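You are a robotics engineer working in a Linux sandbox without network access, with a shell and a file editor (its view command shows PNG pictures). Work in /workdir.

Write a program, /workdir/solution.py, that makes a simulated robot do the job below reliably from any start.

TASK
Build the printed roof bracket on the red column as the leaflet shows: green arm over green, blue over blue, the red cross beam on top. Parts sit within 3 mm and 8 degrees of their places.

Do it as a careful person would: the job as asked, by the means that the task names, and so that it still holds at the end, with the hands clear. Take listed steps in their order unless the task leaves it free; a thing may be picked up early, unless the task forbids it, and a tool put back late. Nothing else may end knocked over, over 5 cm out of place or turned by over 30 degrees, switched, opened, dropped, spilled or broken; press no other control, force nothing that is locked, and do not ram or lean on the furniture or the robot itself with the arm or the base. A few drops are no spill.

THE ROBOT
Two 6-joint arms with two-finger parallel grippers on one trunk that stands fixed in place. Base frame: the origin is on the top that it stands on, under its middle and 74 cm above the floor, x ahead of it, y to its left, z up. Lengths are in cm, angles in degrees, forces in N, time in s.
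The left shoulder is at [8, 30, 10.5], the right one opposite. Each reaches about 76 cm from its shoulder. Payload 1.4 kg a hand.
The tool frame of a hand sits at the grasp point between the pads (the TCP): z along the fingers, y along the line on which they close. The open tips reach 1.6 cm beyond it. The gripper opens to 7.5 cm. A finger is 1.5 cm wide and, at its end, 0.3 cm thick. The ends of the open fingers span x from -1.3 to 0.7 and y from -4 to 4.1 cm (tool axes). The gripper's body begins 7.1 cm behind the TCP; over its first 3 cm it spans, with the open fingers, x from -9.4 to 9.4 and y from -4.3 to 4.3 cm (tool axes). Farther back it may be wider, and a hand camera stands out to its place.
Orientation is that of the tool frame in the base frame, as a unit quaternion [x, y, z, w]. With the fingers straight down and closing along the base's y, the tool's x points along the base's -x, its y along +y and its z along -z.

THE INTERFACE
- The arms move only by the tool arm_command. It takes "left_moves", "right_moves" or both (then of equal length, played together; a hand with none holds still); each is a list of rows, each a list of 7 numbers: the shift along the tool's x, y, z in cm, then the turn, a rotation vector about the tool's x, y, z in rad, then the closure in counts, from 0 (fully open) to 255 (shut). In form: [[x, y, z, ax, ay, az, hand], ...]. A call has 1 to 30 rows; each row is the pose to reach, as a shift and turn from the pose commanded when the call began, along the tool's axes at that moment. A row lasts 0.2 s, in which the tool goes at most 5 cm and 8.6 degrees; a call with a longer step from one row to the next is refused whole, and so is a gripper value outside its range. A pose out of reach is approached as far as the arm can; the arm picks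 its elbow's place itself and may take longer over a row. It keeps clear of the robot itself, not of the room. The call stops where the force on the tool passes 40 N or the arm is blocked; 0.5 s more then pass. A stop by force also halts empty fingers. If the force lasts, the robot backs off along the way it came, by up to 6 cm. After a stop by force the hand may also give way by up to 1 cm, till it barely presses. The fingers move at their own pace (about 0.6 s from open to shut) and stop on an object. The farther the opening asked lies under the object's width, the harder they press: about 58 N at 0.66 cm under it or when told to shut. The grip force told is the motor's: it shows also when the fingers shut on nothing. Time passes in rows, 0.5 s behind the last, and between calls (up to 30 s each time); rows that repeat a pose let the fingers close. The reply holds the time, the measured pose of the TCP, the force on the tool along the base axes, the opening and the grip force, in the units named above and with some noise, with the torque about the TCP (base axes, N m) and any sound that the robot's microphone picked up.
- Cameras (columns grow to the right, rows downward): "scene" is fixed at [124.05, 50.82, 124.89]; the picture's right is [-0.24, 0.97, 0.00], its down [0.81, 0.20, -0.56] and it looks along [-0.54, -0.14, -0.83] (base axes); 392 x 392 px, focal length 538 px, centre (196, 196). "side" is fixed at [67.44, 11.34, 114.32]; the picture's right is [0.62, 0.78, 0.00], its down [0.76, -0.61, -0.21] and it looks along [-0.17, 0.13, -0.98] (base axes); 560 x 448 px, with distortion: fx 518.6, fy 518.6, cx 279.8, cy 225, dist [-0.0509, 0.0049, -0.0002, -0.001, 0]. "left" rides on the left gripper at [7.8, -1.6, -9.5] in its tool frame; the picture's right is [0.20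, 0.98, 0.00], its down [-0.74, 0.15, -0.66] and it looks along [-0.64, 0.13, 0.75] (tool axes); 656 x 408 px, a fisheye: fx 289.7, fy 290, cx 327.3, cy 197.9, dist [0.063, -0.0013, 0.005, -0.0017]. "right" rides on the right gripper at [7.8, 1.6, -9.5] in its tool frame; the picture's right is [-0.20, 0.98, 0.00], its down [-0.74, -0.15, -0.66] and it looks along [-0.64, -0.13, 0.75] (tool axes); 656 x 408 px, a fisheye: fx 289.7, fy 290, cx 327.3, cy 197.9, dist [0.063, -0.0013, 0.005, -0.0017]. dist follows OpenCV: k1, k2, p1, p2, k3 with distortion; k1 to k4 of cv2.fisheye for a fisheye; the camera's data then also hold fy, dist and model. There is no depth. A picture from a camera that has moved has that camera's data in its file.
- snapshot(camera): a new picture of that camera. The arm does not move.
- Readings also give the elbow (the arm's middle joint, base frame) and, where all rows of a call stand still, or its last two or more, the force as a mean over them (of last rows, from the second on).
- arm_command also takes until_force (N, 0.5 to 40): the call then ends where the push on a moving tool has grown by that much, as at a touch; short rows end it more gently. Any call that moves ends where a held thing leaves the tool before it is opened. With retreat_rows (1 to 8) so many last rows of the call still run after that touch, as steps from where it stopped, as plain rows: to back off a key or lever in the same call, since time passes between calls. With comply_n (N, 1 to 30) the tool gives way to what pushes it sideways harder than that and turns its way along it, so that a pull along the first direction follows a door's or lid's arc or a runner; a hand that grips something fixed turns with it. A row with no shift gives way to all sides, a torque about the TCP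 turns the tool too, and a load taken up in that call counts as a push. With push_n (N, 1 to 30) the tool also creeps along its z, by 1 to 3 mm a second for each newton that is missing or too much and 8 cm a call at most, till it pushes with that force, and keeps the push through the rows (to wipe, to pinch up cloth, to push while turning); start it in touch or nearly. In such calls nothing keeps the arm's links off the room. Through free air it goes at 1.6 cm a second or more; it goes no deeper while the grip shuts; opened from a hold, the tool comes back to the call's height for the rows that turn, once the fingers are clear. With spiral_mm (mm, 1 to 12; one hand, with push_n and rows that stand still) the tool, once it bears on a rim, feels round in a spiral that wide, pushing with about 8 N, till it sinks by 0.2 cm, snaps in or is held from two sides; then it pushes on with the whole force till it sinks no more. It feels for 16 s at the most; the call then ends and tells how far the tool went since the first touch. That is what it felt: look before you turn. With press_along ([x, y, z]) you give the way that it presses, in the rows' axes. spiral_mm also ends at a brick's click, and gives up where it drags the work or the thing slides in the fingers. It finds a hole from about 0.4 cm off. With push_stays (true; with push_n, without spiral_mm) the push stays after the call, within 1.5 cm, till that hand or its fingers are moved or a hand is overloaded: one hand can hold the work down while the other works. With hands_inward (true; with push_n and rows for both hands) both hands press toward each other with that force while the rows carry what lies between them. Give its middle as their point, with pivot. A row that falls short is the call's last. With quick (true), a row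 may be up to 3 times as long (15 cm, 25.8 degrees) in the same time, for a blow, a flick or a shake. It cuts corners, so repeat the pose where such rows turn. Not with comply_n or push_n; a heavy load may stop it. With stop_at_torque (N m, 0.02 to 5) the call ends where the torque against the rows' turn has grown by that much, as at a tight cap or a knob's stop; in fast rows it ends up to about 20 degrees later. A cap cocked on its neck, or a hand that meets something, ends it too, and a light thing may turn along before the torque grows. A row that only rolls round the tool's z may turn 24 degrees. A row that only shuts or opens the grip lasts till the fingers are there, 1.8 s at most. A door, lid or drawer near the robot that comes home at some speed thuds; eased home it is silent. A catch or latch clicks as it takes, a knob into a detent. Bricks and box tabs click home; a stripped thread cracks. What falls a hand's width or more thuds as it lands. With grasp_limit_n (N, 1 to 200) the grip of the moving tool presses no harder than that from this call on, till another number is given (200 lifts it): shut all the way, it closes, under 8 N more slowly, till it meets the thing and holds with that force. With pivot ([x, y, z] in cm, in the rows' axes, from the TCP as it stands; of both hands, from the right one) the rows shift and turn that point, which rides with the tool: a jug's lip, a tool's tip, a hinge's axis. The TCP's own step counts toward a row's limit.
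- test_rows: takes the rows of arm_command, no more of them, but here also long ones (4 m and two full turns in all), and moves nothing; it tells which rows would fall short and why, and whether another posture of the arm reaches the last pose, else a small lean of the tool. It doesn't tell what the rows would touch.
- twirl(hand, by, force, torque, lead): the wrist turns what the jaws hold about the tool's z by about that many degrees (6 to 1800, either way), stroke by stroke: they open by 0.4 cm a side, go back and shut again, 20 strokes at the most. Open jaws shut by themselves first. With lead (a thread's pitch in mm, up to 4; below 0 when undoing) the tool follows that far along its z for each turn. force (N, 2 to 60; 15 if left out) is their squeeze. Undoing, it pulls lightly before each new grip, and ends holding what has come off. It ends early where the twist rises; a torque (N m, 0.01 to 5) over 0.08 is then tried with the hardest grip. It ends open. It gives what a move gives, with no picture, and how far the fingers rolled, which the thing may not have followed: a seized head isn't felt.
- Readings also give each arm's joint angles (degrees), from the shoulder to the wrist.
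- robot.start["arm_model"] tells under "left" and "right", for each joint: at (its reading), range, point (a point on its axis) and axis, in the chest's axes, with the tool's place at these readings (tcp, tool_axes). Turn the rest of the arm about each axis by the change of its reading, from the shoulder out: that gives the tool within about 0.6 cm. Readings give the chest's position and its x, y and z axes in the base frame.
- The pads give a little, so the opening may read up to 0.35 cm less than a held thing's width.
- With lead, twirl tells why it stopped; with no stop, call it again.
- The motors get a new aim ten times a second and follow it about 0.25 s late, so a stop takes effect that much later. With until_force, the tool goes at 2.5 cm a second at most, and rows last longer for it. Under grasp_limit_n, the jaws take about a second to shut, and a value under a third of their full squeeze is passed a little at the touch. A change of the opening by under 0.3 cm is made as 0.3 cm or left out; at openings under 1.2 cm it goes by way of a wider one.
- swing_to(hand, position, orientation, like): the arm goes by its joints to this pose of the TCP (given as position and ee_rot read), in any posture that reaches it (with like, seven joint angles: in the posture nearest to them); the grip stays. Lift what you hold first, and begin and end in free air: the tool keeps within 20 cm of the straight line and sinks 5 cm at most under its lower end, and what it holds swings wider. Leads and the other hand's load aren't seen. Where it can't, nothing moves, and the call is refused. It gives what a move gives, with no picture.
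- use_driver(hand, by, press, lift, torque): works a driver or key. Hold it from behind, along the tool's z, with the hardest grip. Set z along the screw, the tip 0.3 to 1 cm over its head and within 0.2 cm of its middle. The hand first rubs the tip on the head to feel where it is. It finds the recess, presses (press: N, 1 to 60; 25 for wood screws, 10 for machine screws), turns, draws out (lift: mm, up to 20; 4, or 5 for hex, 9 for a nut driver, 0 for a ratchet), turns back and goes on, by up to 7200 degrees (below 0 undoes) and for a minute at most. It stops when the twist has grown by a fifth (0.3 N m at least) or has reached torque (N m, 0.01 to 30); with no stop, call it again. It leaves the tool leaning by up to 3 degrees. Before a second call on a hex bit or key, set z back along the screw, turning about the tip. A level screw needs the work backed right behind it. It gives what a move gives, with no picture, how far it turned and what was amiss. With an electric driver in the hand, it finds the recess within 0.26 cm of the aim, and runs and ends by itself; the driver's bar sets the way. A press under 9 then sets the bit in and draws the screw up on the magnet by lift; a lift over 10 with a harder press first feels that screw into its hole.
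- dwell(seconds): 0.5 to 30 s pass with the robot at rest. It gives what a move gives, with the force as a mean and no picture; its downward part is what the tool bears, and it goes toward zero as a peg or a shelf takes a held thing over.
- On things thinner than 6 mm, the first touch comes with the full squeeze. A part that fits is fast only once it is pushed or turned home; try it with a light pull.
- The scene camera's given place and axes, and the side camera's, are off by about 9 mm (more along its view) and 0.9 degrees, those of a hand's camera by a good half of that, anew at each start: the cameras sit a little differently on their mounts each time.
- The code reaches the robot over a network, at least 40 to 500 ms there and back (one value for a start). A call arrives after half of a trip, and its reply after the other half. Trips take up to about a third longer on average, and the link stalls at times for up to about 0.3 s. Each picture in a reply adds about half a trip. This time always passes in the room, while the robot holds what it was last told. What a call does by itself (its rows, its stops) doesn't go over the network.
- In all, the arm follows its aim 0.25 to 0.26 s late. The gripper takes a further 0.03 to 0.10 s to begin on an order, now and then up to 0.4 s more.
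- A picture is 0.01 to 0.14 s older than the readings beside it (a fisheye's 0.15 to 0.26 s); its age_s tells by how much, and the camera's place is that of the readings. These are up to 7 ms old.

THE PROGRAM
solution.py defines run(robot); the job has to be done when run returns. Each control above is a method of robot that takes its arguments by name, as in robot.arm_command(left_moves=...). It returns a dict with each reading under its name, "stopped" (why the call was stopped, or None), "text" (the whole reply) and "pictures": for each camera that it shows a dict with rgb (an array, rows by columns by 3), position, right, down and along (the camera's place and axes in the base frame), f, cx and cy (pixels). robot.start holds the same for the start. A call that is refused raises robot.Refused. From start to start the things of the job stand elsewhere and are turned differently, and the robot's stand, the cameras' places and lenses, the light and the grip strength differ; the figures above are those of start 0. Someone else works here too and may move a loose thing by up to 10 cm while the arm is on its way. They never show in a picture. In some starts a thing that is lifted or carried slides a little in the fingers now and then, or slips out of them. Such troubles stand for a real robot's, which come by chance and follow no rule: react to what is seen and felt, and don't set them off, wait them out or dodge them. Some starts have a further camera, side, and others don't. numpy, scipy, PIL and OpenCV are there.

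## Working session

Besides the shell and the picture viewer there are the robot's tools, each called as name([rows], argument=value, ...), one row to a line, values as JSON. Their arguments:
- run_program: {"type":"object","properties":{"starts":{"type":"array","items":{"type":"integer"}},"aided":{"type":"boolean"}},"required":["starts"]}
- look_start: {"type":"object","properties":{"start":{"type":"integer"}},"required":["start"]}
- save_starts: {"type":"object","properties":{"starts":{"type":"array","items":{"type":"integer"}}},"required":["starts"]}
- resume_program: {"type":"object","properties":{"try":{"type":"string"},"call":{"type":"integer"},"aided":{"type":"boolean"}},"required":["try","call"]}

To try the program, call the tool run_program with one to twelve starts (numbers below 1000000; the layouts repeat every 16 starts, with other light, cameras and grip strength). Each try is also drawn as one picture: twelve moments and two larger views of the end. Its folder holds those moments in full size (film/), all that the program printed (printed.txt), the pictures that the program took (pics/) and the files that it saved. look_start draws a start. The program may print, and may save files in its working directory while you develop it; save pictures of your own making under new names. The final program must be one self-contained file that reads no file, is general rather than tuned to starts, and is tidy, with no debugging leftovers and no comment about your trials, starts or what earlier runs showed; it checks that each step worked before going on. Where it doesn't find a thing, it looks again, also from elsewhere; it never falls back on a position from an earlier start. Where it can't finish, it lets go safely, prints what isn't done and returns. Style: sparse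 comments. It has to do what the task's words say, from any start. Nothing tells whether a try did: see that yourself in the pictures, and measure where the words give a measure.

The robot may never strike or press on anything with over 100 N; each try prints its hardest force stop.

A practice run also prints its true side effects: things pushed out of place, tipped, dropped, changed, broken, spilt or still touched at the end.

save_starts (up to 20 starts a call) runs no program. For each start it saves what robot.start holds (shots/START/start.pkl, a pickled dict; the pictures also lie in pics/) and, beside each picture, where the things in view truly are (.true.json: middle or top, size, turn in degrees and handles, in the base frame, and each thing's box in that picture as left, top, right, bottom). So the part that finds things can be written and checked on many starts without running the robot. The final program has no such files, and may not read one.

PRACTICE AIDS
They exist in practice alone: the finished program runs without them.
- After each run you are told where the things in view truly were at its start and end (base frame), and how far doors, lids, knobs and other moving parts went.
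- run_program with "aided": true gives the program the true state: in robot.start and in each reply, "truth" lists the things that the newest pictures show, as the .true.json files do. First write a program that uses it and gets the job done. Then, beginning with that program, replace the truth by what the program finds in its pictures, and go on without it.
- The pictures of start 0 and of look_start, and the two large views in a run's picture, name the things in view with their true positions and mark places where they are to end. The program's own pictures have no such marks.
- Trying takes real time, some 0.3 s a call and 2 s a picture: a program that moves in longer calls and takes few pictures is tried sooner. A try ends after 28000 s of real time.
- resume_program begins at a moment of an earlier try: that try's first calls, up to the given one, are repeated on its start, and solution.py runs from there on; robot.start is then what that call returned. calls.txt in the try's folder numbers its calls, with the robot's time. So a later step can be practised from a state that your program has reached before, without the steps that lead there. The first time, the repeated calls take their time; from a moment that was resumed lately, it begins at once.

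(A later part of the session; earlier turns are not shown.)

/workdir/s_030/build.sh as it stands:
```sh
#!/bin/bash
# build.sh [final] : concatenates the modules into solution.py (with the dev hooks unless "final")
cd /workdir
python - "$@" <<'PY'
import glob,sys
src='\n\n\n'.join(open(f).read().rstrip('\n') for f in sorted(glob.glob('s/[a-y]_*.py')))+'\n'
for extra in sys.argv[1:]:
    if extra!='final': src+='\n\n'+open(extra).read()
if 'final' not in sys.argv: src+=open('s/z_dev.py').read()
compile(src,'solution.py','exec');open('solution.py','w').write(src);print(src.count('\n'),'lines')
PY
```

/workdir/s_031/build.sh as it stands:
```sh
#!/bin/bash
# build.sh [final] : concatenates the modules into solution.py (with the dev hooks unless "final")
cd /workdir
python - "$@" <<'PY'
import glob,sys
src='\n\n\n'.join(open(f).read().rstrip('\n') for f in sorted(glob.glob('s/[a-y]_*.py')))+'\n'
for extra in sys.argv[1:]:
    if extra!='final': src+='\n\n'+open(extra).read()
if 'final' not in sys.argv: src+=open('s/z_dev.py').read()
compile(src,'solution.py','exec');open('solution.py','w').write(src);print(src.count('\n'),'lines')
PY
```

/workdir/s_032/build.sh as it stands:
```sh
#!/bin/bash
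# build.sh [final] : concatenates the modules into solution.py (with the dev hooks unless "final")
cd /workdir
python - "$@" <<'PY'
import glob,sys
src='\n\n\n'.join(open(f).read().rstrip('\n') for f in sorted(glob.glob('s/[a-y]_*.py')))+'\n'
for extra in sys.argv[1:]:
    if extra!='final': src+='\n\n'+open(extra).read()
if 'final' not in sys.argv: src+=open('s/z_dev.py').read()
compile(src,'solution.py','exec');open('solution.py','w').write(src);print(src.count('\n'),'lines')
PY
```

```bash
cd /workdir && cat s/d_room.py; sed -n 380,469p s/c_scene.py
```

```text
# ---------------------------------------------------------------- keeping clear

def balls(radius, xs, ys, zs):
    return np.pad(box(xs, ys, zs), ((0, 0), (0, 1)), constant_values=radius)


def finger_balls():
    rows = [balls(1.5, np.linspace(-8.2, -.3, 7), [1.3], [-5.6])]
    for z in (1.45, 1.1, .7, .25, -.3, -1, -1.8, -2.7, -3.6):
        front, back, inner, outer = (np.interp(-z, -FINGER_SECTIONS[:, 0], FINGER_SECTIONS[:, k]) for k in (1, 2, 3, 4))
        r = (outer - inner) / 2
        rows.append(balls(r, np.linspace(front - r, back + r, 4 if z > .5 else 6), [inner + r], [z]))
    return np.vstack(rows)


# The arm as balls (x, y, z, radius) in the frames of its links, and one finger.
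LINK_BALLS = [np.vstack([balls(2.9, [0], [0], np.arange(8, 24, 1.5)), balls(4, [0], [0], [UPPER])]),
              balls(3.5, np.linspace(5, FORE, 10), [0], [FORE_RISE]),
              balls(3.6, [0, 3, 6], [0], [-WRIST, -3.5]),
              np.vstack([balls(1.8, np.linspace(-8, -.5, 5), np.linspace(-2.9, 2.9, 4), [-8.6]),
                         balls(3.3, [-4.4], [0], [-11.5, -14, -16.6]), balls(1.5, [1.5, 3.5], [0], [-10.3])])]
CAMERA_BALLS = np.array([[8.4, 1.7, -10.3, 1.9], [5.8, 1.2, -10.3, 1.5]])
FINGER_BALLS = finger_balls()
FAR = 3.
TOWER = np.array([0, -5, 68, 86, 0, 0]) * DEG
Solid = namedtuple('Solid', 'shape T padding', defaults=[0.])
Load = namedtuple('Load', 'kind T')


def within_limits(q):
    return np.clip(q, np.maximum(LOWEST + DEG, (-9, -9, STRAIGHT + 10 * DEG, -9, -9, -9)), HIGHEST - DEG)


def solids_of(kind, T, padding=0.):
    return [Solid(shape, T, padding) for shape in SHAPES[kind]]


class Room:
    """Tells how far the arm and its load stay from everything else, and finds ways through."""

    def __init__(self, scene, idle_hand, idle_q):
        self.scene, self.random, self.failures = scene, np.random.default_rng(0), []
        self.hand_balls = np.vstack([LINK_BALLS[3], CAMERA_BALLS * (1, np.sign(scene.mount[1, 3]), 1, 1)])
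        idle = np.vstack([apply(T, b[:, :3]) for T, b in zip(links(idle_hand, idle_q), LINK_BALLS)]
                         + [FOOT[idle_hand], links(idle_hand, idle_q)[3][:3, 3]])
        foot = shift(*FOOT[scene.hand][:2])
        pieces = [(idle[:, None] + box((-6, 6), (-5, 5), (-4, 4))).reshape(-1, 3),
                  discs((4.6, 0), (4.6, 9), sides=12), discs((4.6, 9), (5.3, 20), (6.3, 40), (6.3, 90), sides=12),
                  apply(foot, box((-4.5, 4.5), (-10.5, 10.5), (0, 1.5))), apply(foot, discs((4.5, 0), (4.5, 7), sides=8))]
        self.robot = [Solid(Shape(OTHER, [piece], step=9), np.eye(4)) for piece in pieces]
        self.stray_base = Shape(OTHER, [discs((19, 0), (19, 2.2), (12, 8.3), sides=12)], step=9)
        self.stray_part = Shape(OTHER, [discs((19, 0), (19, 2.5), sides=12)], step=9)

    def solids(self, without=()):
        scene = self.scene
        solids = self.robot + [s for p in scene.parts if p is not scene.held and p not in without
                               for s in solids_of(p.kind, p.T)]
        if scene.leaflet is not None:
            solids.append(Solid(LEAFLET, scene.leaflet))
        return solids + [Solid(self.stray_base if kind == 'base' else self.stray_part, shift(*scene.last_seen[kind][:2]))
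                         for kind in scene.missing() if kind in scene.last_seen and (kind == 'base' or not scene.held)]

    def gaps(self, q, opening, solids, load=None):
        """For each posture the free distance, up to FAR, to each solid, to the arm itself and to the table."""
        frames = self.scene.links(q)
        half = np.broadcast_to(opening, len(q)) / 2
        groups = list(zip(frames, LINK_BALLS[:3] + [self.hand_balls]))
        groups += [(frames[3] @ shift(y=side * half), FINGER_BALLS * (1, side, 1, 1)) for side in (-1, 1)]
        if load:
            shape = SHAPES[load.kind][0]
            groups.append((frames[3] @ load.T, np.pad(shape.points[::8], ((0, 0), (0, 1)), constant_values=.1)))
        free = np.full((len(q), len(solids) + 2), FAR)
        limits = np.array([(c.min(0), c.max(0)) for s in solids for c in [apply(s.T, s.shape.corners)]]).reshape(-1, 2, 3)
        for k, (frame, spheres) in enumerate(groups):
            P, r = apply(frame, spheres[:, :3]), spheres[:, 3]
            reach = r.max() + FAR
            near = ((P.min(1)[:, None] - reach < limits[:, 1]) & (P.max(1)[:, None] + reach > limits[:, 0])).all(2)
            for i in np.flatnonzero(near.any(0)):
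                rows = np.flatnonzero(near[:, i])
                n, m = np.nonzero(norm(P[rows] - np.clip(P[rows], *limits[i]), axis=2) < r + FAR)
                shape, T, padding = solids[i]
                np.minimum.at(free[:, i], rows[n], shape.distance(apply(inv(T), P[rows[n], m])) - r[m] - padding)
            if k > 1:
                local = apply(inv(frames[0]), P)
                beside = norm(local - np.clip(local, 0, (0, 0, UPPER)), axis=2) - r - 4.5
                free[:, -2] = np.minimum(free[:, -2], beside.min(1))
            free[:, -1] = np.minimum(free[:, -1], (P[..., 2] - r).min(1))
        return free

    def apart(self, a, b):
        """A rough measure of how far the hand travels between postures."""
        weights = np.array([25, 20, 15, 12, 12, 9])
        return distance(links(self.scene.hand, a)[3], links(self.scene.hand, b)[3]) + .5 * norm((a - b) * weights, axis=-1)

    def stations(self, start, goal, count):
        random, ends = self.random, self.scene.tool(np.array([start, goal]))
        above = shift(z=np.array([1.5, 3, 5, 8, 12]))[:, None] @ ends
        moves = random.normal(size=(count, 6)) * random.uniform(.2, 1, (count, 1)) * (6, 6, 6, .3, .3, .3)
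        around_ends = [shift(*m[:2], abs(m[2])) @ ends[i % 2] @ exp(m * (0, 0, 0, 1, 1, 1)) for i, m in enumerate(moves)]
        q, slack = self.scene.joints_for(np.concatenate([above.reshape(-1, 4, 4), around_ends]))
        between = start + (goal - start) * np.clip(random.uniform(-.15, 1.15, (count, 1)), 0, 1)
        between += (TOWER - between) * (0, 1, 1, 1, 1, 0) * random.uniform(0, 1, (count, 1)) ** 1.5
        between += random.normal(size=(count, 6)) * random.uniform(0, 1, (count, 1)) * np.array([8, 8, 10, 14, 12, 12]) * DEG
        return np.vstack([q[slack > DEG], within_limits(between)])

    def thread(self, ends, clear):
        """Stations through narrow places: trees of free legs grow from both ends until they meet."""
        nodes, ways, random = ends, [[0], [1]], self.random
        for side in [0, 1] * 20:
            mine, others = ([i for i, way in enumerate(ways) if way[0] == s] for s in (side, 1 - side))
            joins = others[-3:] + list(random.choice(others, 3))
            nearby = nodes[random.choice(mine[-40:], 40)] + random.normal(size=(40, 6)) * np.array([8, 10, 14, 18, 20, 25]) * DEG
            targets = np.vstack([nodes[joins], within_limits(nearby), self.stations(*ends, 4)[-4:]])
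            lengths = self.apart(targets[:, None], nodes[mine])
            origins, lengths = np.array(mine)[lengths.argmin(1)], lengths.min(1) + 1e-6
            legs, done, alive = targets - nodes[origins], np.zeros(len(targets)), np.arange(len(targets))
            while len(alive):
                onward = np.minimum(1, done[alive] + 1.2 / lengths[alive])
                free = clear(nodes[origins[alive]] + onward[:, None] * legs[alive])
                done[alive[free]] = onward[free]
                alive = alive[free & (onward < 1)]
            for k, join in enumerate(joins):
                if done[k] == 1:
                    return nodes[ways[origins[k]][1:] + ways[join][1:]]
            grown = np.flatnonzero(done * lengths > 2)
            ways += [ways[origins[k]] + [len(ways) + n] for n, k in enumerate(grown)]
            nodes = np.vstack([nodes, nodes[origins[grown]] + .8 * done[grown, None] * legs[grown]])
        return nodes[:0]

    def route(self, start, goal, opening, load=None):
        """Straight legs in joint space, each as postures with their free distances."""
        solids, ends, table = self.solids(), np.array([start, goal]), self.scene.table
        tight = self.gaps(ends, opening, solids, load)

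        def inland(q):
            return table.lookup(table.room, (self.scene.tool(q) @ load.T)[:, :3, 3]) if load else np.full(len(q), 9.)

        def check(q, extra=0.):
            free = self.gaps(q, opening, solids, load)
            away = self.apart(q[:, None], ends)[..., None]
            needed = np.minimum(margin, (tight - .15 + margin / 15 * away).min(1))
            over_table = inland(q) >= np.minimum(5 * (margin - 1), (inland(ends) - 1 + away[..., 0] / 10).min(1))
            return (free >= needed + extra).all(1) & over_table, free.min(1)

        for count, margin in ((30, 1.8), (50, 1.8), (0, 1.8), (0, 1.3), (0, .8)):
            nodes = self.stations(start, goal, count) if count else self.thread(ends, lambda q: check(q, .1)[0])
            nodes = np.vstack([ends, nodes[check(nodes)[0]]])
            cost, legs = self.apart(nodes[:, None], nodes) + 2, {}
            for _ in range(2 * count or 400):
                before = dijkstra(cost, indices=0, return_predecessors=True)[1]
                if before[1] < 0:
                    break
                way = [1]
                while way[0]:
                    way.insert(0, before[way[0]])
                for i, j in zip(way, way[1:]):
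                    if (i, j) not in legs:
                        q = np.linspace(nodes[i], nodes[j], 3 + int(cost[i, j] / 1.5))
                        clear, free = check(q)
                        if not clear.all():
                            cost[i, j] = cost[j, i] = np.inf
                            break
                        legs[i, j] = q, free
                else:
                    return [legs[leg] for leg in zip(way, way[1:])]
        self.failures.append(goal)
        raise Setback('no free way')


# ---------------------------------------------------------------- grasps

PAD_MIDDLE = np.array([-.4, 0, .7])
PAD = np.array([[x, 0, z] for z in np.arange(1.5, -1, -.2) for x in np.arange(.4, max(-1.9, z - 2.2), -.2)])
WIDTH = {kind: 1.74 if kind == 'cross beam' else 2 * shapes[-1].high[1] for kind, shapes in SHAPES.items()}
SPARE, LIFT = .8, 3.5


def span(kind, grasps):
    """How wide the part is between the fingers in each grasp."""
    widths = np.array([.8, WIDTH[kind], 2.41] if 'arm' in kind else [WIDTH[kind]] * 3)
    return widths[np.abs(grasps[..., :3, 1]).argmax(-1)]


def grasp_table(kind, frames, middle=PAD_MIDDLE, least=.6):
    """Tool poses, in the part's frame, that close along the y of the frames, and how well each holds the part."""
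    poses = (np.array(frames)[:, None] @ turn(Y, np.arange(0, 360, 7.5) * DEG) @ DOWN @ shift(*-middle)).reshape(-1, 4, 4)
    pads = apply(poses @ shift(y=span(kind, poses) / 2 - .05), PAD)
    touch = SHAPES[kind][-1].distance(pads.reshape(-1, 3)).reshape(len(poses), -1) < 0
    area = touch.sum(1) * .04
    centre = (apply(poses, PAD) * touch[..., None]).sum(1) / touch.sum(1, keepdims=True).clip(1)
    lever = norm(centre[:, :2], axis=1) * (span(kind, poses) > 1)
    merits = np.minimum(area, 2.6) / 1.3 - .15 * lever - .1 * np.maximum(0, lever - 5)
    return poses[area > least], merits[area > least]


def level_grasps(kind, along, heights):
    sides = QUARTER[:2 if kind == 'block' else 1]
    return grasp_table(kind, [side @ shift(x, 0, z) for side in sides for x in along for z in heights])


def usual_grasps(kind):
    half = int(SHAPES[kind][0].high[0])
    along = np.arange(1 - half, half) if half < 7 else np.r_[1 - half:half:1.5, -2.4, 2.4]
    along = {'base': [0], 'block': [0], 'cap': [-1.6, 0, 1.6]}.get(kind, along)
    heights = {'base': (5, 5.8), 'block': (1.15, 1.4, 1.65), 'cap': (1.7, 2.1)}.get(kind, (1.25, 1.55, 1.85))
    return level_grasps(kind, along, heights)


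def tumbled_grasps(kind):
    """Grasps of a part that lies otherwise than upright. An arm on its side can only be set upright by a peg."""
    if 'arm' not in kind:
        across, heights = ((-.7, -.35, 0, .35, .7), (.6, .9, 1.3)) if kind == 'block' else ((-1.6, 0, 1.6), (1.2, 1.7, 2.1))
        return level_grasps(kind, across, heights)
    peg = SHAPES[kind][0].high[0] - PEG_INSET
    body = grasp_table(kind, [shift(x, y, 1.2) @ turn(X, angle) for x in (-2.8, 2.8)
                              for y, angle in ((-.4, np.pi / 2), (.4, np.pi / 2), (0, 0))])
    pegs = grasp_table(kind, [shift(x, y, z) @ QUARTER[1] for x in (-peg, peg) for y in (-.36, -.18, 0, .18, .36)
                              for z in (2.95, 3.02, 3.1)], np.array([0, 0, 1.6]), .15)
    return np.concatenate([body[0], pegs[0]]), np.r_[body[1], 12 * np.minimum(pegs[1] - .3, 0)]


GRASPS = {kind: usual_grasps(kind) for kind in SHAPES}
TUMBLED_GRASPS = {kind: GRASPS[kind] if kind in ('base', 'cross beam') else tumbled_grasps(kind) for kind in GRASPS}


def grasps_at(kind, T):
    return (GRASPS if T[2, 2] > .8 else TUMBLED_GRASPS)[kind]


def twins(kind):
    return np.array(QUARTER[::4 // FOLDS[kind]])


def spare_for(skew):
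    return SPARE + 1.8 * abs(skew)


def skewed(kind, grasps, angle):
    """Grasps of an upright part with one finger higher than the other. The closing fingers tip the part to suit."""
    frames = shift(z=1.5) @ turn(Z, np.arctan2(-grasps[:, 0, 1], grasps[:, 1, 1]))
    rise = (WIDTH[kind] + spare_for(angle)) / 2 * abs(np.sin(angle))
    return shift(z=rise) @ frames @ turn(X, angle) @ inv(frames) @ grasps


def rate(room, kind, T, grasps, solids, ease=0., spare=SPARE):
    """How well each grasp suits the part at this pose (-inf: not at all), and the turn of the part that suits best."""
    tools = T @ twins(kind)[:, None] @ grasps
    score = np.full(tools.shape[:2], -np.inf)
    index = np.argwhere(tools[..., 2, 2] < -.4)
    lifted = shift(z=np.linspace(0, LIFT, 4))[:, None] @ tools[tuple(index.T)]
    q, slack = room.scene.joints_for(lifted)
    slack = slack.min(0) / DEG
    alive, free = np.flatnonzero(slack > 2 - 10 * ease), np.full(len(index), FAR)
    widths = span(kind, grasps)[index[:, 1]]
    for postures in q:
        if len(alive):
            gaps = room.gaps(postures[alive], widths[alive] + spare, solids + solids_of(kind, T)) + ease
            gaps[:, -3] += .25 * (widths[alive] < 1) + 2 * ease
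            free[alive] = np.minimum(free[alive], np.delete(gaps, (-3, -1), 1).min(1))
            alive = alive[(gaps.min(1) > .2) & (gaps[:, -3] > .3) & (gaps[:, -1] > .28)]
    lean = np.arcsin(-lifted[0, alive, 2, 0]) / (45 * DEG)
    failed = sum(np.exp(-room.apart(q[:, alive], posture).min(0) / 4) for posture in room.failures[-6:])
    score[tuple(index[alive].T)] = (np.minimum(free[alive], 1.2) + np.minimum(slack[alive] / 8, 1)
                                    - .6 * (lean - .1) ** 2 - .7 * failed - 2.2)
    return score.max(0), twins(kind)[score.argmax(0)]


SHUT_TIPS = np.array([[x, side * np.interp(z, (-2, 0, 1.6), (1., .53, .2)), z] for side in (-1, 1)
                      for z in np.arange(1.6, -1.5, -.25) for x in np.linspace(.5, max(-3.5, z - 2.1), 9)])
PRESS = .8


def drags(room, part):
    """Tool poses in which the flat of the shut fingers bears on the part's top, where it does, and their merits."""
    scene, centre, shape = room.scene, part.centre(), part.shapes[0]
    out = centre - FOOT[scene.hand]
    frame = shift(*centre[:2], apply(part.T, shape.corners)[:, 2].max()) @ turn(Z, np.arctan2(out[1], out[0]))
    ahead, aside, swing, pitch, roll = np.array(list(itertools.product(
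        np.arange(.8, 4.4, .5), np.arange(-1.5, 1.6, .5), (-24, -12, 0, 12, 24), range(38, 75, 4),
        (-110, -100, -90, -80, -70, 70, 80, 90, 100, 110)))).T
    tools = (frame @ shift(ahead, aside) @ turn(Z, swing * DEG) @ turn(Y, -pitch * DEG) @ DOWN @ turn(Z, roll * DEG)
             @ shift(z=-1.6))
    slack = scene.joints_for(tools)[1]
    keep = room.random.permutation(np.flatnonzero(slack > 0))[:4000]
    tools, sky = tools[keep], apply(inv(part.T), centre[None] + (0, 0, 1000))[0]
    sight = apply(inv(part.T) @ tools, SHUT_TIPS) - sky
    drops = shape.cast(sky, unit(sight).reshape(-1, 3)).reshape(sight.shape[:2]) - norm(sight, axis=2)
    first, drop = drops.argmin(1), np.minimum(drops.min(1), 9)
    tools = shift(z=-drop) @ tools
    touch = (apply(tools, SHUT_TIPS[first, None])[:, 0] - centre) * (1, 1, 0)
    slack = scene.joints_for(shift(z=np.array([[-PRESS], [0], [2.5]])) @ tools)[1].min(0) / DEG
    on_flat = 1.6 - SHUT_TIPS[first, 2]
    # The part can't tip sideways if the flat is close above it on both sides of its middle.
    across, close = apply(inv(frame) @ tools, SHUT_TIPS)[..., 1], drops < drop[:, None] + .35
    cover = np.minimum(np.where(close, across, -3).max(1), np.where(close, -across, -3).max(1))
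    merits = (.8 * np.minimum(on_flat, .8) + .4 * np.minimum(on_flat, 2) + 1.2 * np.minimum(cover, 1.3)
              - .01 * np.abs(np.abs(roll[keep]) - 90) - .015 * pitch[keep] + .05 * np.minimum(slack, 10))
    usable = (drop < 9) & (norm(touch, axis=1) > .7) & (slack > 0)
    return tools[usable], touch[usable], merits[usable]
            self.observe(*look, search=False)
        return True


class Map:
    """The table top and the leaflet, from pictures taken all round."""
    CELL, HALF = .5, 170

    def __init__(self, scene, views):
        self.centre = FOOT[scene.hand][:2] + (15, 0)
        self.views = [(view, inv(scene.camera(q))) for view, q in views]
        wood = self.votes(0, lambda v: np.where(v.labels == WOOD, 1., -.6 * np.isin(v.labels, (GREY, OTHER))))
        top = wood > .1
        for part in scene.parts:
            corners = self.cells(apply(part.T, part.shapes[0].corners))
            top |= grow(cv2.fillConvexPoly(np.zeros(top.shape, np.uint8), cv2.convexHull(corners), 1), 6)
        inner = ~grow(grow(~grow(top, 2), 2), 4)
        index = cv2.connectedComponents(inner.astype(np.uint8))[1]
        homes = [index[y, x] for p in scene.parts for x, y in self.cells(p.T[None, :3, 3]) if index[y, x]]
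        self.room = cv2.distanceTransform(np.isin(index, homes).astype(np.uint8), cv2.DIST_L2, 5) * self.CELL

    def cells(self, points):
        return np.clip(np.round((points[..., :2] - self.centre) / self.CELL) + self.HALF, 0, 2 * self.HALF).astype(np.int32)

    def lookup(self, layer, points):
        cells = self.cells(points)
        return layer[cells[..., 1], cells[..., 0]]

    def votes(self, z, opinion):
        points, total, count = grid(self.centre, self.HALF, z, self.CELL), 0, 1
        for view, to_camera in self.views:
            P = apply(to_camera, points)
            seen = (view.sample(view.valid, P) > 0) & (view.sample(view.labels, P) != DARK)
            total, count = total + seen * view.sample(opinion(view).astype(np.float32), P), count + seen
        return total / count

    def find_leaflet(self):
        def paper(view):
            return np.where(view.white, 1., -1.5 * (view.labels == WOOD))

        along = np.r_[-20.5, np.arange(-18, 19, 4), 20.5, -21.5, 21.5, -24, 24]
        weights = np.r_[2, np.ones(10), 2, -2, -2, -1, -1]
        rows = [(apply(LEAFLET_LEAN, box(along, [0], [s])), weights) for s in (.8, 7, 14, 21, 28)]
        rows += [(box(along[:12], [y], [0]), -np.ones(12)) for y in (-.6, -2)]
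        layers = [self.votes(points[0, 2], paper) for points, _ in rows]
        top = (self.room > 0).astype(np.uint8)
        outline = cv2.fillConvexPoly(top, cv2.convexHull(cv2.findNonZero(top)), 1)
        best, score = shift(*self.centre), 0
        for span, step, sweep, angle in ((66, 2, 180, 6), (2.5, .5, 6, 1.5), (.6, .2, 1.5, .5)):
            moves, score = np.arange(-span, span + .01, step), -np.inf
            offsets = box(moves, moves, [0])[:, None]
            for T in best @ turn(Z, np.arange(-sweep, sweep + .01, angle) * DEG):
                total = sum(self.lookup(layer, apply(T, points) + offsets) @ w for layer, (points, w) in zip(layers, rows))
                total *= self.lookup(outline, apply(T, box((-15, 15), (0, 14), [0])) + offsets).min(1)
                if total.max() > score:
                    score, best = total.max(), shift(*offsets[total.argmax(), 0]) @ T
        return best, score


class Lookout:
    """The fixed camera, which shows when a part has left its place."""

    def __init__(self, picture, parts):
        self.gain, self.to_camera, self.margin = white_balance(picture), inv(camera_pose(picture)), 3
        view, middle = View(picture, self.gain), shift(*np.mean([p.centre() for p in parts], 0))
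        marks = [(cv2.distanceTransform((view.labels != shape.colour).astype(np.uint8), cv2.DIST_L2, 5),
                  apply(p.T, shape.points[::5])) for p in parts for shape in p.shapes]
        for step in (1.5, .6, .25, .1):
            x, y, yaw, depth = (np.indices((7,) * 4).reshape(4, -1) - 3) * step
            trials = shift(z=2 * depth) @ self.to_camera @ middle @ shift(x, y) @ turn(Z, yaw * DEG) @ inv(middle)
            misses = sum(np.minimum(view.sample(away, apply(trials, points), True), 4).mean(1) for away, points in marks)
            self.to_camera = trials[misses.argmin()]

    def gone(self, picture, parts):
        """The parts in whose place the bare table shows. Each alarm makes it less touchy."""
        view = View(picture, self.gain)
        bare = (~grow(view.labels != WOOD, self.margin)).astype(np.uint8)
        gone = [p for p in parts if view.sample(bare, apply(self.to_camera @ p.T, p.shapes[0].points)).mean() > .15]
        self.margin += bool(gone)
        return gone


def share(fit, part):
    return fit.matched.get(part, 0) / max(1, fit.expected.get(part, 0))


def merit(fit, part):
    return 2 * fit.matched.get(part, 0) - fit.expected.get(part, 0)
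```

```bash
cd /workdir && cat s/f_hand.py; cat w/fake.py | head -80; cat w/ed.py; cp solution.py solution_final_032.py; bash s/build.sh
```

```text
# ---------------------------------------------------------------- looking, picking and putting

NEVER = -np.inf
SURVEY = [(0, 0), (-30, 0), (-55, -90), (-20, -90), (20, -90), (55, -90), (30, 0), (55, 90), (20, 90), (-20, 90), (-55, 90)]


def working_hand(robot):
    """The hand on whose side the parts lie."""
    picture = robot.start['pictures']['scene']
    for _ in range(3):
        top = TopView(View(picture, white_balance(picture)), camera_pose(picture), [], (35, 0), 80)
        found = top.find(lambda p: min(norm(p[:2] - foot[:2]) for foot in FOOT.values()) < 82 and p[0] > -8)
        if found:
            return 'left' if np.median([T[1, 3] for _, T in found]) > 0 else 'right'
        picture = robot.snapshot(camera='scene')['pictures']['scene']


def tower(swivel, roll):
    return TOWER + np.array([swivel, 0, 0, 0, 0, roll]) * DEG


class Handler:
    def __init__(self, robot, hand):
        start, idle = robot.start, 'right' if hand == 'left' else 'left'
        self.arm = Arm(robot, hand)
        self.scene = Scene(hand, inv(read_pose(start, hand)) @ camera_pose(start['pictures'][hand]))
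        self.room = Room(self.scene, idle, read_joints(start, idle))
        self.gain, self.view, self.seen, self.lookout = None, None, {}, None
        self.doubtful, self.checked = False, False

    def look(self, **options):
        picture = self.arm.snapshot()
        if self.gain is None:
            self.gain = white_balance(picture)
        self.view = View(picture, self.gain)
        self.seen = self.scene.observe(self.view, self.arm.q, self.arm.gap, **options)
        absent = [p for p, (fitting, count) in self.seen.items() if fitting < .3 and count >= 15]
        self.doubtful |= not self.checked and any(p.place is not None for p in absent)

    def shows(self, part, least=.45):
        fitting, count = self.seen.get(part, (0, 0))
        return fitting > least and count >= 15

    def tool(self):
        return self.scene.tool(self.arm.q)

    def width(self):
        """How wide the held part is between the fingers."""
        return span(self.scene.held.kind, inv(self.scene.held.T))

    def slipped(self):
        return self.arm.gap < self.width() - .55

    def go(self, q):
        arm, held = self.arm, self.scene.held
        if not arm.in_step:
            arm.get_in_step()
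        arm.travel(self.room.route(arm.q, q, arm.gap, held and Load(held.kind, held.T)))

    def glide(self, T, pace=.8, gain=0.):
        """Takes the tool straight to the pose."""
        start = self.scene.tool(self.arm.wanted)
        twist = log(inv(start) @ T)
        q, slack = self.scene.joints_for(np.array([start @ exp(twist * s) for s in np.linspace(0, 1, 9)]))
        if slack[1:].min() < -1.5 * DEG:
            raise Setback('out of reach')
        self.arm.glide(q, pace, gain)

    def borne(self):
        """Whether something has kept the hand from coming down."""
        return self.tool()[2, 3] - self.scene.tool(self.arm.wanted)[2, 3] > .8

    def descend(self, T, pace=.4):
        if not self.borne():
            self.glide(T, pace, gain=1)

    def rise(self, height):
        """Goes straight up, as far as the arm reaches."""
        arm = self.arm
        q, slack = self.scene.joints_for(shift(z=np.linspace(0, height, 13)[1:]) @ self.scene.tool(arm.wanted))
        count = np.cumprod(slack > min(slack[0], 0) - .5 * DEG).sum()
        if count:
            arm.glide(np.vstack([arm.wanted, q[:count]]), .8)

    def home_in(self, T, frame, span, tolerance, tries=6):
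        """Corrects the tool until what lies within `span` of the frame is where it should be."""
        for attempt in range(tries + 1):
            error = log(self.tool() @ inv(T))[3:], (self.tool() @ inv(T) @ frame - frame)[:3, 3]
            aside = norm(error[1][:2]) + span * abs(error[0][2])
            there = aside < tolerance and abs(error[1][2]) + span * norm(error[0][:2]) < 4 * tolerance
            if there or attempt == tries or self.borne():
                return aside
            self.arm.nudge(self.scene.joints_for(T)[0])

    def headroom(self, T, opening, part, load=None):
        """How high the tool can rise straight from this pose."""
        lifts = np.arange(LIFT, 6.6, .5)
        q, slack = self.scene.joints_for(shift(z=lifts) @ T)
        free = self.room.gaps(q, opening, self.room.solids([part]), load).min(1)
        clear = np.cumprod((slack > 1.5 * DEG) & (free > min(free[0], 1.5) - .05))
        return lifts[max(0, clear.sum() - 1)]

    def sights(self, kind, tools, grasps, points):
        """The share of the points that the camera sees past the fingers and the part, in each grasp."""
        mount = self.scene.mount
        P = apply(inv(tools @ mount), points)
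        hand = hand_bodies(inv(mount), WIDTH[kind])
        free = [trace(hand + [Body(SHAPES[kind][0], inv(grasp @ mount), None)], rays)[1] < 0
                for grasp, rays in zip(grasps, unit(P))]
        return (free & (self.view.sample(self.view.valid, P) > 0)).mean(1)

    def survey(self):
        arm, scene, views = self.arm, self.scene, []
        first = arm.q, arm.gap

        def swing(q):
            arm.travel([(np.linspace(arm.q, q, 40), np.full(40, FAR))])

        swing(tower(arm.q[0] / DEG, 0))
        arm.get_in_step()
        for i, posture in enumerate(SURVEY):
            arm.closure = 190 if i == 1 else 0
            swing(tower(*posture))
            self.look(fingers=i < 3)
            views.append((self.view, arm.q))
        scene.observe(View(arm.robot.start['pictures'][arm.hand], self.gain), *first)
        scene.table = Map(scene, views)
        leaflet, score = scene.table.find_leaflet()
        if score > 35:
            scene.leaflet = leaflet @ shift(y=-.4)
        self.lookout = Lookout(arm.snapshot('scene'), scene.parts)

    def viewpoints(self, target, distances):
        """Postures, well clear of everything, from which the hand's camera looks at the target; farther off if need be."""
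        random, scene, held, found = self.room.random, self.scene, self.scene.held, np.zeros((0, 6))
        for farther in (0, 0, 5, 10, 15, 20, 25):
            angles = random.uniform((-180, -10, -20), (180, 55, 20), (400, 3)) * DEG
            tools = turn(Z, angles[:, 0]) @ turn(Y, -angles[:, 1]) @ turn(X, angles[:, 2]) @ DOWN
            # A load hides the middle of the picture.
            aims = unit(random.normal(size=(400, 3)) * (.5, .4, 0) * bool(held) + (0, 0, 1))
            cameras = tools @ scene.mount
            sight = (cameras[:, :3, :3] * aims[:, None]).sum(2)
            eyes = target - sight * (random.uniform(*distances, (400, 1)) + farther)
            tools = shift(*(eyes - cameras[:, :3, 3]).T) @ tools
            q, slack = scene.joints_for(tools)
            usable = (slack > 3 * DEG) & (sight[:, 2] < -.35) & (tools[:, 0, 3] > min(0, target[0] - 10))
            if held and usable.any():
                grasps = [inv(held.T)] * usable.sum()
                usable[usable] = self.sights(held.kind, tools[usable], grasps, target + box((-2, 2), (-2, 2), (-1, 1))) == 1
            q = q[usable]
            free = self.room.gaps(q, 7.5, self.room.solids(), held and Load(held.kind, held.T)).min(1)
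            found = np.vstack([found, q[free > FAR - .3]])
            if len(found) >= 15:
                break
        return found

    def inspect(self, target, count, distances=(22, 30), done=lambda: False):
        """Looks at a point from sides that differ as much as they can."""
        postures, used = self.viewpoints(target, distances), [self.arm.q]
        for _ in range(count if len(postures) else 0):
            eyes = self.scene.camera(postures)
            novelty = distance(eyes[:, None], self.scene.camera(np.array(used))).min(1)
            used.append(postures[(np.minimum(novelty, 22) - .08 * self.room.apart(postures, self.arm.q)).argmax()])
            self.go(used[-1])
            if self.arm.gap < 5 and not self.scene.held:
                self.arm.open(7.5)
            self.look()
            if done():
                return

    def silhouette(self, kind):
        scene, arm = self.scene, self.arm
        return Silhouette(self.view, scene.camera(arm.q), scene.bodies(arm.q, arm.gap), SHAPES[kind][-1].colour)

    def examine(self, kind, point):
        """Looks at a patch of the part's colour from several sides, to make out how it lies."""
        scene, looks, silhouettes = self.scene, [], []

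        def note():
            looks.append((self.view, self.arm.q, self.arm.gap))
            silhouettes.append(self.silhouette(kind))

        self.inspect(point, 4, (18, 29), note)
        return kind not in scene.missing() or scene.adopt(kind, likely_poses(kind, silhouettes, point, self.room.random), looks)

    def expect(self, part, T):
        """Checks that a part that may have tumbled lies as it should."""
        scene = self.scene
        scene.dropped.add(part.kind)
        scene.reset(part, *lying(T))
        part.lead = 0
        self.look()
        if part in scene.parts and not self.shows(part, .7):
            scene.forget(part)

    def approach(self, T):
        """Takes the tool to the pose, and makes sure that nothing has been moved meanwhile."""
        scene = self.scene
        self.go(scene.joints_for(T)[0])
        gone = self.lookout.gone(self.arm.snapshot('scene'), [p for p in scene.parts if not scene.fixed(p)])
        if gone:
            raise Lost(gone[0])

    def hover_over(self, part, T, opening):
        """Goes to above the tool pose and makes sure that the part still lies there."""
        planned, lift = part.T, self.headroom(T, opening, part)
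        if self.arm.gap > opening + .5:
            self.arm.open(opening)
        self.approach(shift(z=lift) @ T)
        self.arm.open(opening)
        self.look(fingers=True)
        self.confirm(part, planned)
        return lift

    def confirm(self, part, planned):
        if not self.shows(part, .35):
            raise Lost(part)
        moved = log(inv(planned) @ part.T)
        if norm(moved[:3]) > 1.5 or norm(moved[3:]) > 12 * DEG:
            raise Setback(f'the {part.kind} lies otherwise than thought')

    def pick(self, part, grasp, least=SPARE):
        arm, scene, room, kind = self.arm, self.scene, self.room, part.kind
        width = span(kind, grasp)

        def tool(lift):
            return shift(z=lift) @ part.T @ shift(z=np.minimum(lift, .3) * (width < 1)) @ grasp

        q = scene.joints_for(tool(np.array([0, 1.2, 2.4])))[0]
        spare = next((s for s in (1.8, 1.5, 1.2) if s > least and width + s <= 7.5
                      and room.gaps(q, width + s, room.solids([part]))[:, :-1].min() > s / 2.5), least)
        lift = self.hover_over(part, tool(0), width + spare)
        if rate(room, kind, part.T, grasp[None], room.solids([part]), .12, least)[0][0] == NEVER:
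            raise Setback(f'no room for the fingers at the {kind}')
        self.glide(tool(3))
        self.home_in(tool(3), tool(3), 2, .1, 3)
        self.glide(tool(1.5), .5)
        self.descend(tool(.4), .5)
        planned = part.T
        self.look(search=False)
        self.confirm(part, planned)
        self.descend(tool(0), .5)
        self.home_in(tool(0), tool(0), 2, .06, 3)
        if distance(self.tool(), tool(0)) > .45:
            raise Setback(f'the fingers did not get round the {kind}')
        q = arm.q
        # Taken far from its middle, a part would swing down in a lighter grip.
        arm.shut(70 if width > 1 and norm(grasp[:2, 3]) > 4.5 else 40)
        if abs(arm.gap - width + .1) > .35:
            arm.open(width + spare)
            raise Lost(part)
        scene.take(part, q)
        self.rise(lift)

    def drag(self, part, contact, pull):
        """Draws the part nearer under the shut fingers. They come down on the move, or they would tip it back."""
        grasp = inv(part.T) @ contact
        self.hover_over(part, contact, .3)
        self.arm.shut()
        contact = part.T @ grasp
        self.glide(shift(z=1.6) @ contact)
        self.descend(shift(z=.8) @ contact)
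        planned = part.T
        self.look(search=False)
        self.confirm(part, planned)
        contact = part.T @ grasp
        self.home_in(shift(z=.35) @ contact, contact, 0, .07, 5)
        self.glide(shift(*unit(pull[:2]), -PRESS) @ contact, .4)
        self.glide(shift(*pull[:2], -PRESS) @ contact, .5)
        self.rise(PRESS + 5)
        self.expect(part, shift(*(pull - .5 * unit(pull))) @ part.T)

    def sweep(self, part, grasp, start, end, move):
        """Lowers the held stick behind the part, and pushes the part along with its side."""
        scene, stick, planned = self.scene, self.scene.held, part.T
        self.approach(shift(z=LIFT) @ start @ grasp)
        if not self.watch_load():
            raise Awkward(stick)
        if part not in scene.parts or distance(part.T, planned) > .8:
            raise Setback(f'the {part.kind} lies otherwise than thought')
        self.glide(self.holding(start, 1.2))
        self.descend(self.holding(start))
        self.glide(self.holding(end), .5)
        self.rise(LIFT)
        flush = (heading(start) - heading(part.T) + np.pi / 4) % (np.pi / 2) - np.pi / 4 + heading(inv(start) @ end)
        scene.reset(part, *lying(shift(*part.centre() + move) @ turn(Z, flush) @ shift(*-part.centre()) @ part.T))
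        part.lead = 0
        self.inspect(part.centre(), 1)

    def watch_load(self):
        """Looks, and takes note if the part has slid in the fingers."""
        part = self.scene.held
        if self.slipped():
            raise Setback('the fingers are empty')
        before = part.T
        self.scene.loosen(part, (.04, .01, .04), (.2, .5, .2))
        self.look(search=False)
        if misfit(part.kind, part.T, before)[1] > 45 * DEG:
            raise Setback(f'the {part.kind} is held otherwise than thought')
        return self.shows(part)

    def tipped(self):
        """How far the end of any built arm has risen, as it does when something bears on its other end."""
        scene = self.scene
        arms = [p for p in scene.parts if p.place is not None and 'arm' in p.kind]
        if not arms:
            return 0.
        free = {p: (p.T, spread(p.T, (.15, .15, .3), (4, 4, 1))) for p in scene.parts if p.place}
        fit = scene.fit(View(self.arm.snapshot(), self.gain), self.arm.q, self.arm.gap, free, {'finger'})
        rises = [1. if share(fit, p) < .35 else (apply(fit.poses[p], ends) - apply(p.T, ends))[:, 2].max()
                 for p in arms for ends in [box(np.array([-1, 1]) * p.shapes[0].high[0], [0], [1.2])]
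                 if fit.expected.get(p, 0) >= 30 and self.seen[p][0] > .7]
        return max(rises, default=0.)

    def wiggle(self, frame):
        """Eases off, and comes down again in small circles."""
        wanted, angles = self.scene.tool(self.arm.wanted), np.arange(1, 31) * np.pi / 4
        size = np.interp(angles, (0, 6, 16, angles[-1]), (.1, .22, .2, 0))
        eased = (self.tool() - wanted)[2, 3] * np.interp(angles, (0, 5, 17), (1, .8, 0))
        moves = (shift(z=eased) @ frame @ shift(size * np.cos(angles), size * np.sin(angles))
                 @ turn(Z, 5 * DEG * size * np.sin(angles / 1.5)))
        self.arm.shake(self.scene.joints_for(moves @ inv(frame) @ wanted)[0])

    def holding(self, T, lift=0.):
        """The tool's pose when the held part, turned as it is, hangs `lift` above T."""
        part = self.scene.held
        return shift(z=lift) @ nearest_twin(part.kind, T, self.tool() @ part.T) @ inv(part.T)

    def align(self, T, lift, tolerance, tries):
        reach = max(4, .7 * self.scene.held.shapes[0].high[0])
        self.home_in(self.holding(T, lift), shift(z=lift) @ T, reach, tolerance, tries)

    def lower(self, goal, lift, watch=False):
        """Lowers the held part to `lift` above the goal, wiggling it in where it catches."""
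        def caught():
            return self.tool()[2, 3] - T[2, 3] > .25 or (watch and self.tipped() > .45)

        T = self.holding(goal, lift)
        self.glide(T, .3)
        if .1 < self.tool()[2, 3] - T[2, 3] < .4:
            self.glide(shift(z=T[2, 3] - self.tool()[2, 3]) @ T, .3)
        if caught():
            self.wiggle(T @ self.scene.held.T)
            if caught():
                raise Jammed(f'the {self.scene.held.kind} does not go in')

    def bring(self, goal, depth=0.):
        """Brings the held part close over goal(), into which it is to sink by `depth`; tells the headroom there."""
        scene, part = self.scene, self.scene.held
        kind, planned, width = part.kind, goal(), self.width()

        def tool(lift):
            return shift(z=lift) @ goal() @ twin @ inv(part.T)

        def check():
            if (not self.watch_load() or self.borne()) and depth:
                raise Awkward(part)
            if distance(goal(), planned) > 1.2 or (depth and self.doubtful):
                raise Setback('the bracket stands otherwise than thought')
            bracket = [p for p in scene.parts if p.kind == 'base' or p.place is not None]
            if depth and not any(map(self.shows, bracket)):
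                raise Lost(bracket[0]) if len(bracket) == 1 and self.seen[bracket[0]][1] > 30 else Awkward(part)
            q, slack = scene.joints_for(tool(np.array([0, depth + .4])))
            if slack.min() < 0 or self.room.gaps(q, width + SPARE, self.room.solids()).min() < 0:
                raise Awkward(part)

        self.watch_load()
        score, (twin,) = rate(self.room, kind, planned, inv(part.T)[None], self.room.solids(), ease=.15)
        if score[0] == NEVER:
            raise Awkward(part)
        lift = self.headroom(tool(0), width + SPARE, part, Load(kind, part.T))
        self.approach(tool(lift))
        check()
        self.glide(tool(min(lift, depth + 1.3)))
        self.descend(tool(depth + .8))
        self.descend(tool(depth + .4))
        if depth:
            check()
        return lift

    def release(self, height):
        """Lets go of the part, which comes to rest at this height."""
        scene, part = self.scene, self.scene.held
        self.arm.open(self.width() + 1.2)
        T, scene.held = self.tool() @ part.T, None
        scene.reset(part, shift(z=height - T[2, 3]) @ T, spread(T, (.2, .2, .2), (2, 2, 2)))

    def lay(self, T):
        """Puts the held part on the table."""
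        lift = self.bring(lambda: T)
        self.descend(self.holding(T))
        self.release(T[2, 3])
        self.rise(lift)

    def back_off(self):
        """Rises straight out of any narrow place."""
        arm, held = self.arm, self.scene.held
        if self.room.gaps(arm.q[None], arm.gap, self.room.solids(), held and Load(held.kind, held.T)).min() < 1:
            arm.wanted = arm.aim
            self.rise(4)
# kinematic stand-in (no pictures): checks planning and job logic on the true layouts
from p1 import *
class Fake:
    class Refused(Exception): pass
    def __init__(s,st): s.start=st;s.n=0;s.rows=0
def make(s):
    sc,room,base=true_scene(s);st=pickle.load(open(f'/workdir/shots/{s}/start.pkl','rb'))
    b=Builder.__new__(Builder);b.scene,b.room,b.handled,b.seen=sc,room,Counter(),{};b.gain=None;b.jams=Counter();b.view=View(st['pictures'][sc.hand],np.ones(3,np.float32));b.setbacks=Counter();b.lane=None;b.regrip=b.doubtful=False;b.tipped=lambda:0;b.left_as_is=set();b.site=None;b.checked=False;b.removals=Counter();b.lookout=namedtuple('L','gone')(lambda *a:[])
    class A(Arm):
        def play(a,aims,**k):
            a.robot.n+=1;a.robot.rows+=len(aims)
            T=links(a.hand,np.vstack([a.aim,aims]))[3];d=log(inv(T[:-1])@T[1:])
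            assert norm(d[:,:3],axis=1).max()<4.9 and norm(d[:,3:],axis=1).max()<8.5*DEG,d
            a.aim=a.q=np.array(aims[-1]);a.gap=7.5*(1-a.closure/255) if a.closure<255 else a.width
        def snapshot(a,*k): pass
        def get_in_step(a): a.in_step=True
    b.arm=A(Fake(st),sc.hand);b.arm.width=0;b.arm.q=b.arm.aim=b.arm.wanted=tower(0,0)
    m=Map.__new__(Map);m.centre=FOOT[sc.hand][:2]+(15,0);P=grid(m.centre,m.HALF,0,m.CELL)
    sg=1 if sc.hand=='left' else -1;n=np.array([1,-sg,0])/2**.5
    edge=max(apply(p.T,p.shapes[0].corners).dot(n).max() for p in sc.parts)+3
    m.room=np.clip(edge-2-P@n,0,None);sc.table=m
    b.survey=lambda:None
    def look(**k): b.seen={p:(1,99) for p in sc.parts}
    b.look=look;pick=b.pick
    def pk(p,g,*a): b.arm.width=span(p.kind,g)-.1;b.trace.append(sol_short(p.kind)+('~' if a and a[0]>.81 else '*' if a else ''));pick(p,g,*a)
    drag=b.drag
    def dg(p,c,pull): b.arm.width=0;b.trace.append('d%s%.0f-%.0f@%.0f/%.0f'%(sol_short(p.kind),norm(p.T[:2,3]-FOOT[sc.hand][:2]),norm(pull),np.degrees(np.arccos(np.clip(unit(pull[:2])@unit(FOOT[sc.hand][:2]-p.T[:2,3]),-1,1))),np.degrees(np.arccos(-c[2,2]))));drag(p,c,pull)
    b.drag=dg;sweep=b.sweep
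    def sw(p,g,T,E,st): r=norm(p.T[:2,3]-FOOT[sc.hand][:2]);sweep(p,g,T,E,st);b.trace.append(('SW' if abs(heading(inv(T)@E))<.01 else 'ARC')+('^' if T[2,2]<.995 else '')+'%.0f>%.0f/%.0f'%(r,norm(p.T[:2,3]-FOOT[sc.hand][:2]),norm(st)))
    b.sweep=sw
    b.pick=pk;b.trace=[]
    return b
def sol_short(k): return ''.join(w[0] for w in k.split()[:2]).upper()
if __name__=='__main__':
  for s in map(int,sys.argv[1:]):
    t=time.time();b=make(s)
    try: b.build();b.withdraw()
    except (Stuck,Setback) as e: print('STUCK',e)
    print(s,' '.join(b.trace),'calls',b.arm.robot.n,'rows',b.arm.robot.rows,'t%.0f'%(time.time()-t),flush=True)
def sub(p,a,b):
    p='/workdir/'+p;s=open(p).read();assert s.count(a)==1,(p,a,s.count(a));open(p,'w').write(s.replace(a,b))
def between(p,a,b,new):
    p='/workdir/'+p;s=open(p).read();i=s.index(a);j=s.index(b,i+1) if b else len(s);open(p,'w').write(s[:i]+new+s[j:])
A,B,C,D,E,F,G,Z='s/a_geometry.py s/b_vision.py s/c_scene.py s/d_room.py s/e_arm.py s/f_hand.py s/g_job.py s/z_dev.py'.split()
2623 lines
```

run_program(starts=[5010], aided=true)

```text
start 5010: the program ran to its end; ended at 1147 s after 721 calls; force stops 0; side effects: none; picture: runs/033_start5010/film.png
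truly, at the start (base frame, cm): column base middle [45.7, 33.9, 4.1], turned 45.0 degrees; cap block middle [17.4, 6.4, 1.5], turned 159.0 degrees; short green arm middle [35.1, 19.3, 1.6], turned 27.0 degrees; short blue arm middle [44.9, 12.8, 1.6], turned 22.0 degrees; bearing block middle [29.0, 6.8, 1.1], turned -37.0 degrees; bearing block middle [52.8, 22.3, 1.1], turned 56.0 degrees; bearing block middle [34.2, 3.3, 1.1], turned -78.0 degrees; bearing block middle [20.7, -2.8, 1.1], turned -121.0 degrees; long green arm middle [25.7, 29.1, 1.6], turned -128.0 degrees; long blue arm middle [29.7, 22.6, 1.6], turned 45.0 degrees; bearing block middle [65.2, 27.3, 1.1], turned -15.0 degrees; bearing block middle [80.3, 44.2, 1.1], turned -65.0 degrees; bearing block middle [73.2, 38.7, 1.1], turned 30.0 degrees; bearing block middle [74.6, 56.1, 1.1], turned 130.0 degrees; cross beam middle [59.9, 52.3, 1.0], turned 93.0 degrees; leaflet middle [28.1, 61.1, 13.3], turned 51.0 degrees
truly, at the end (base frame, cm): column base middle [45.7, 33.9, 4.1], turned 45.0 degrees; cap block middle [45.7, 33.8, 8.7], turned -45.0 degrees; short green arm middle [45.8, 33.8, 10.6], turned 45.0 degrees; short blue arm middle [45.8, 33.8, 10.6], turned -45.0 degrees; bearing block middle [52.0, 40.0, 16.0], turned 45.0 degrees; bearing block middle [49.1, 37.2, 12.5], turned 45.0 degrees; bearing block middle [42.4, 30.5, 12.5], turned 45.0 degrees; bearing block middle [42.4, 37.2, 12.5], turned 135.0 degrees; long green arm middle [45.8, 33.8, 14.1], turned -135.0 degrees; long blue arm middle [45.7, 33.8, 14.1], turned -45.0 degrees; bearing block middle [39.6, 27.6, 16.0], turned 45.0 degrees; bearing block middle [39.5, 40.0, 16.0], turned -45.0 degrees; bearing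 block middle [51.9, 27.5, 16.0], turned 135.0 degrees; bearing block middle [49.1, 30.4, 12.5], turned -45.0 degrees; cross beam middle [45.7, 33.8, 17.2], turned 45.0 degrees; leaflet middle [28.1, 61.1, 13.3], turned 51.0 degrees
the block does not show where it was
the bracket stands
calls 721 looks 159 sim 1147 cpu 160 real 1416
```

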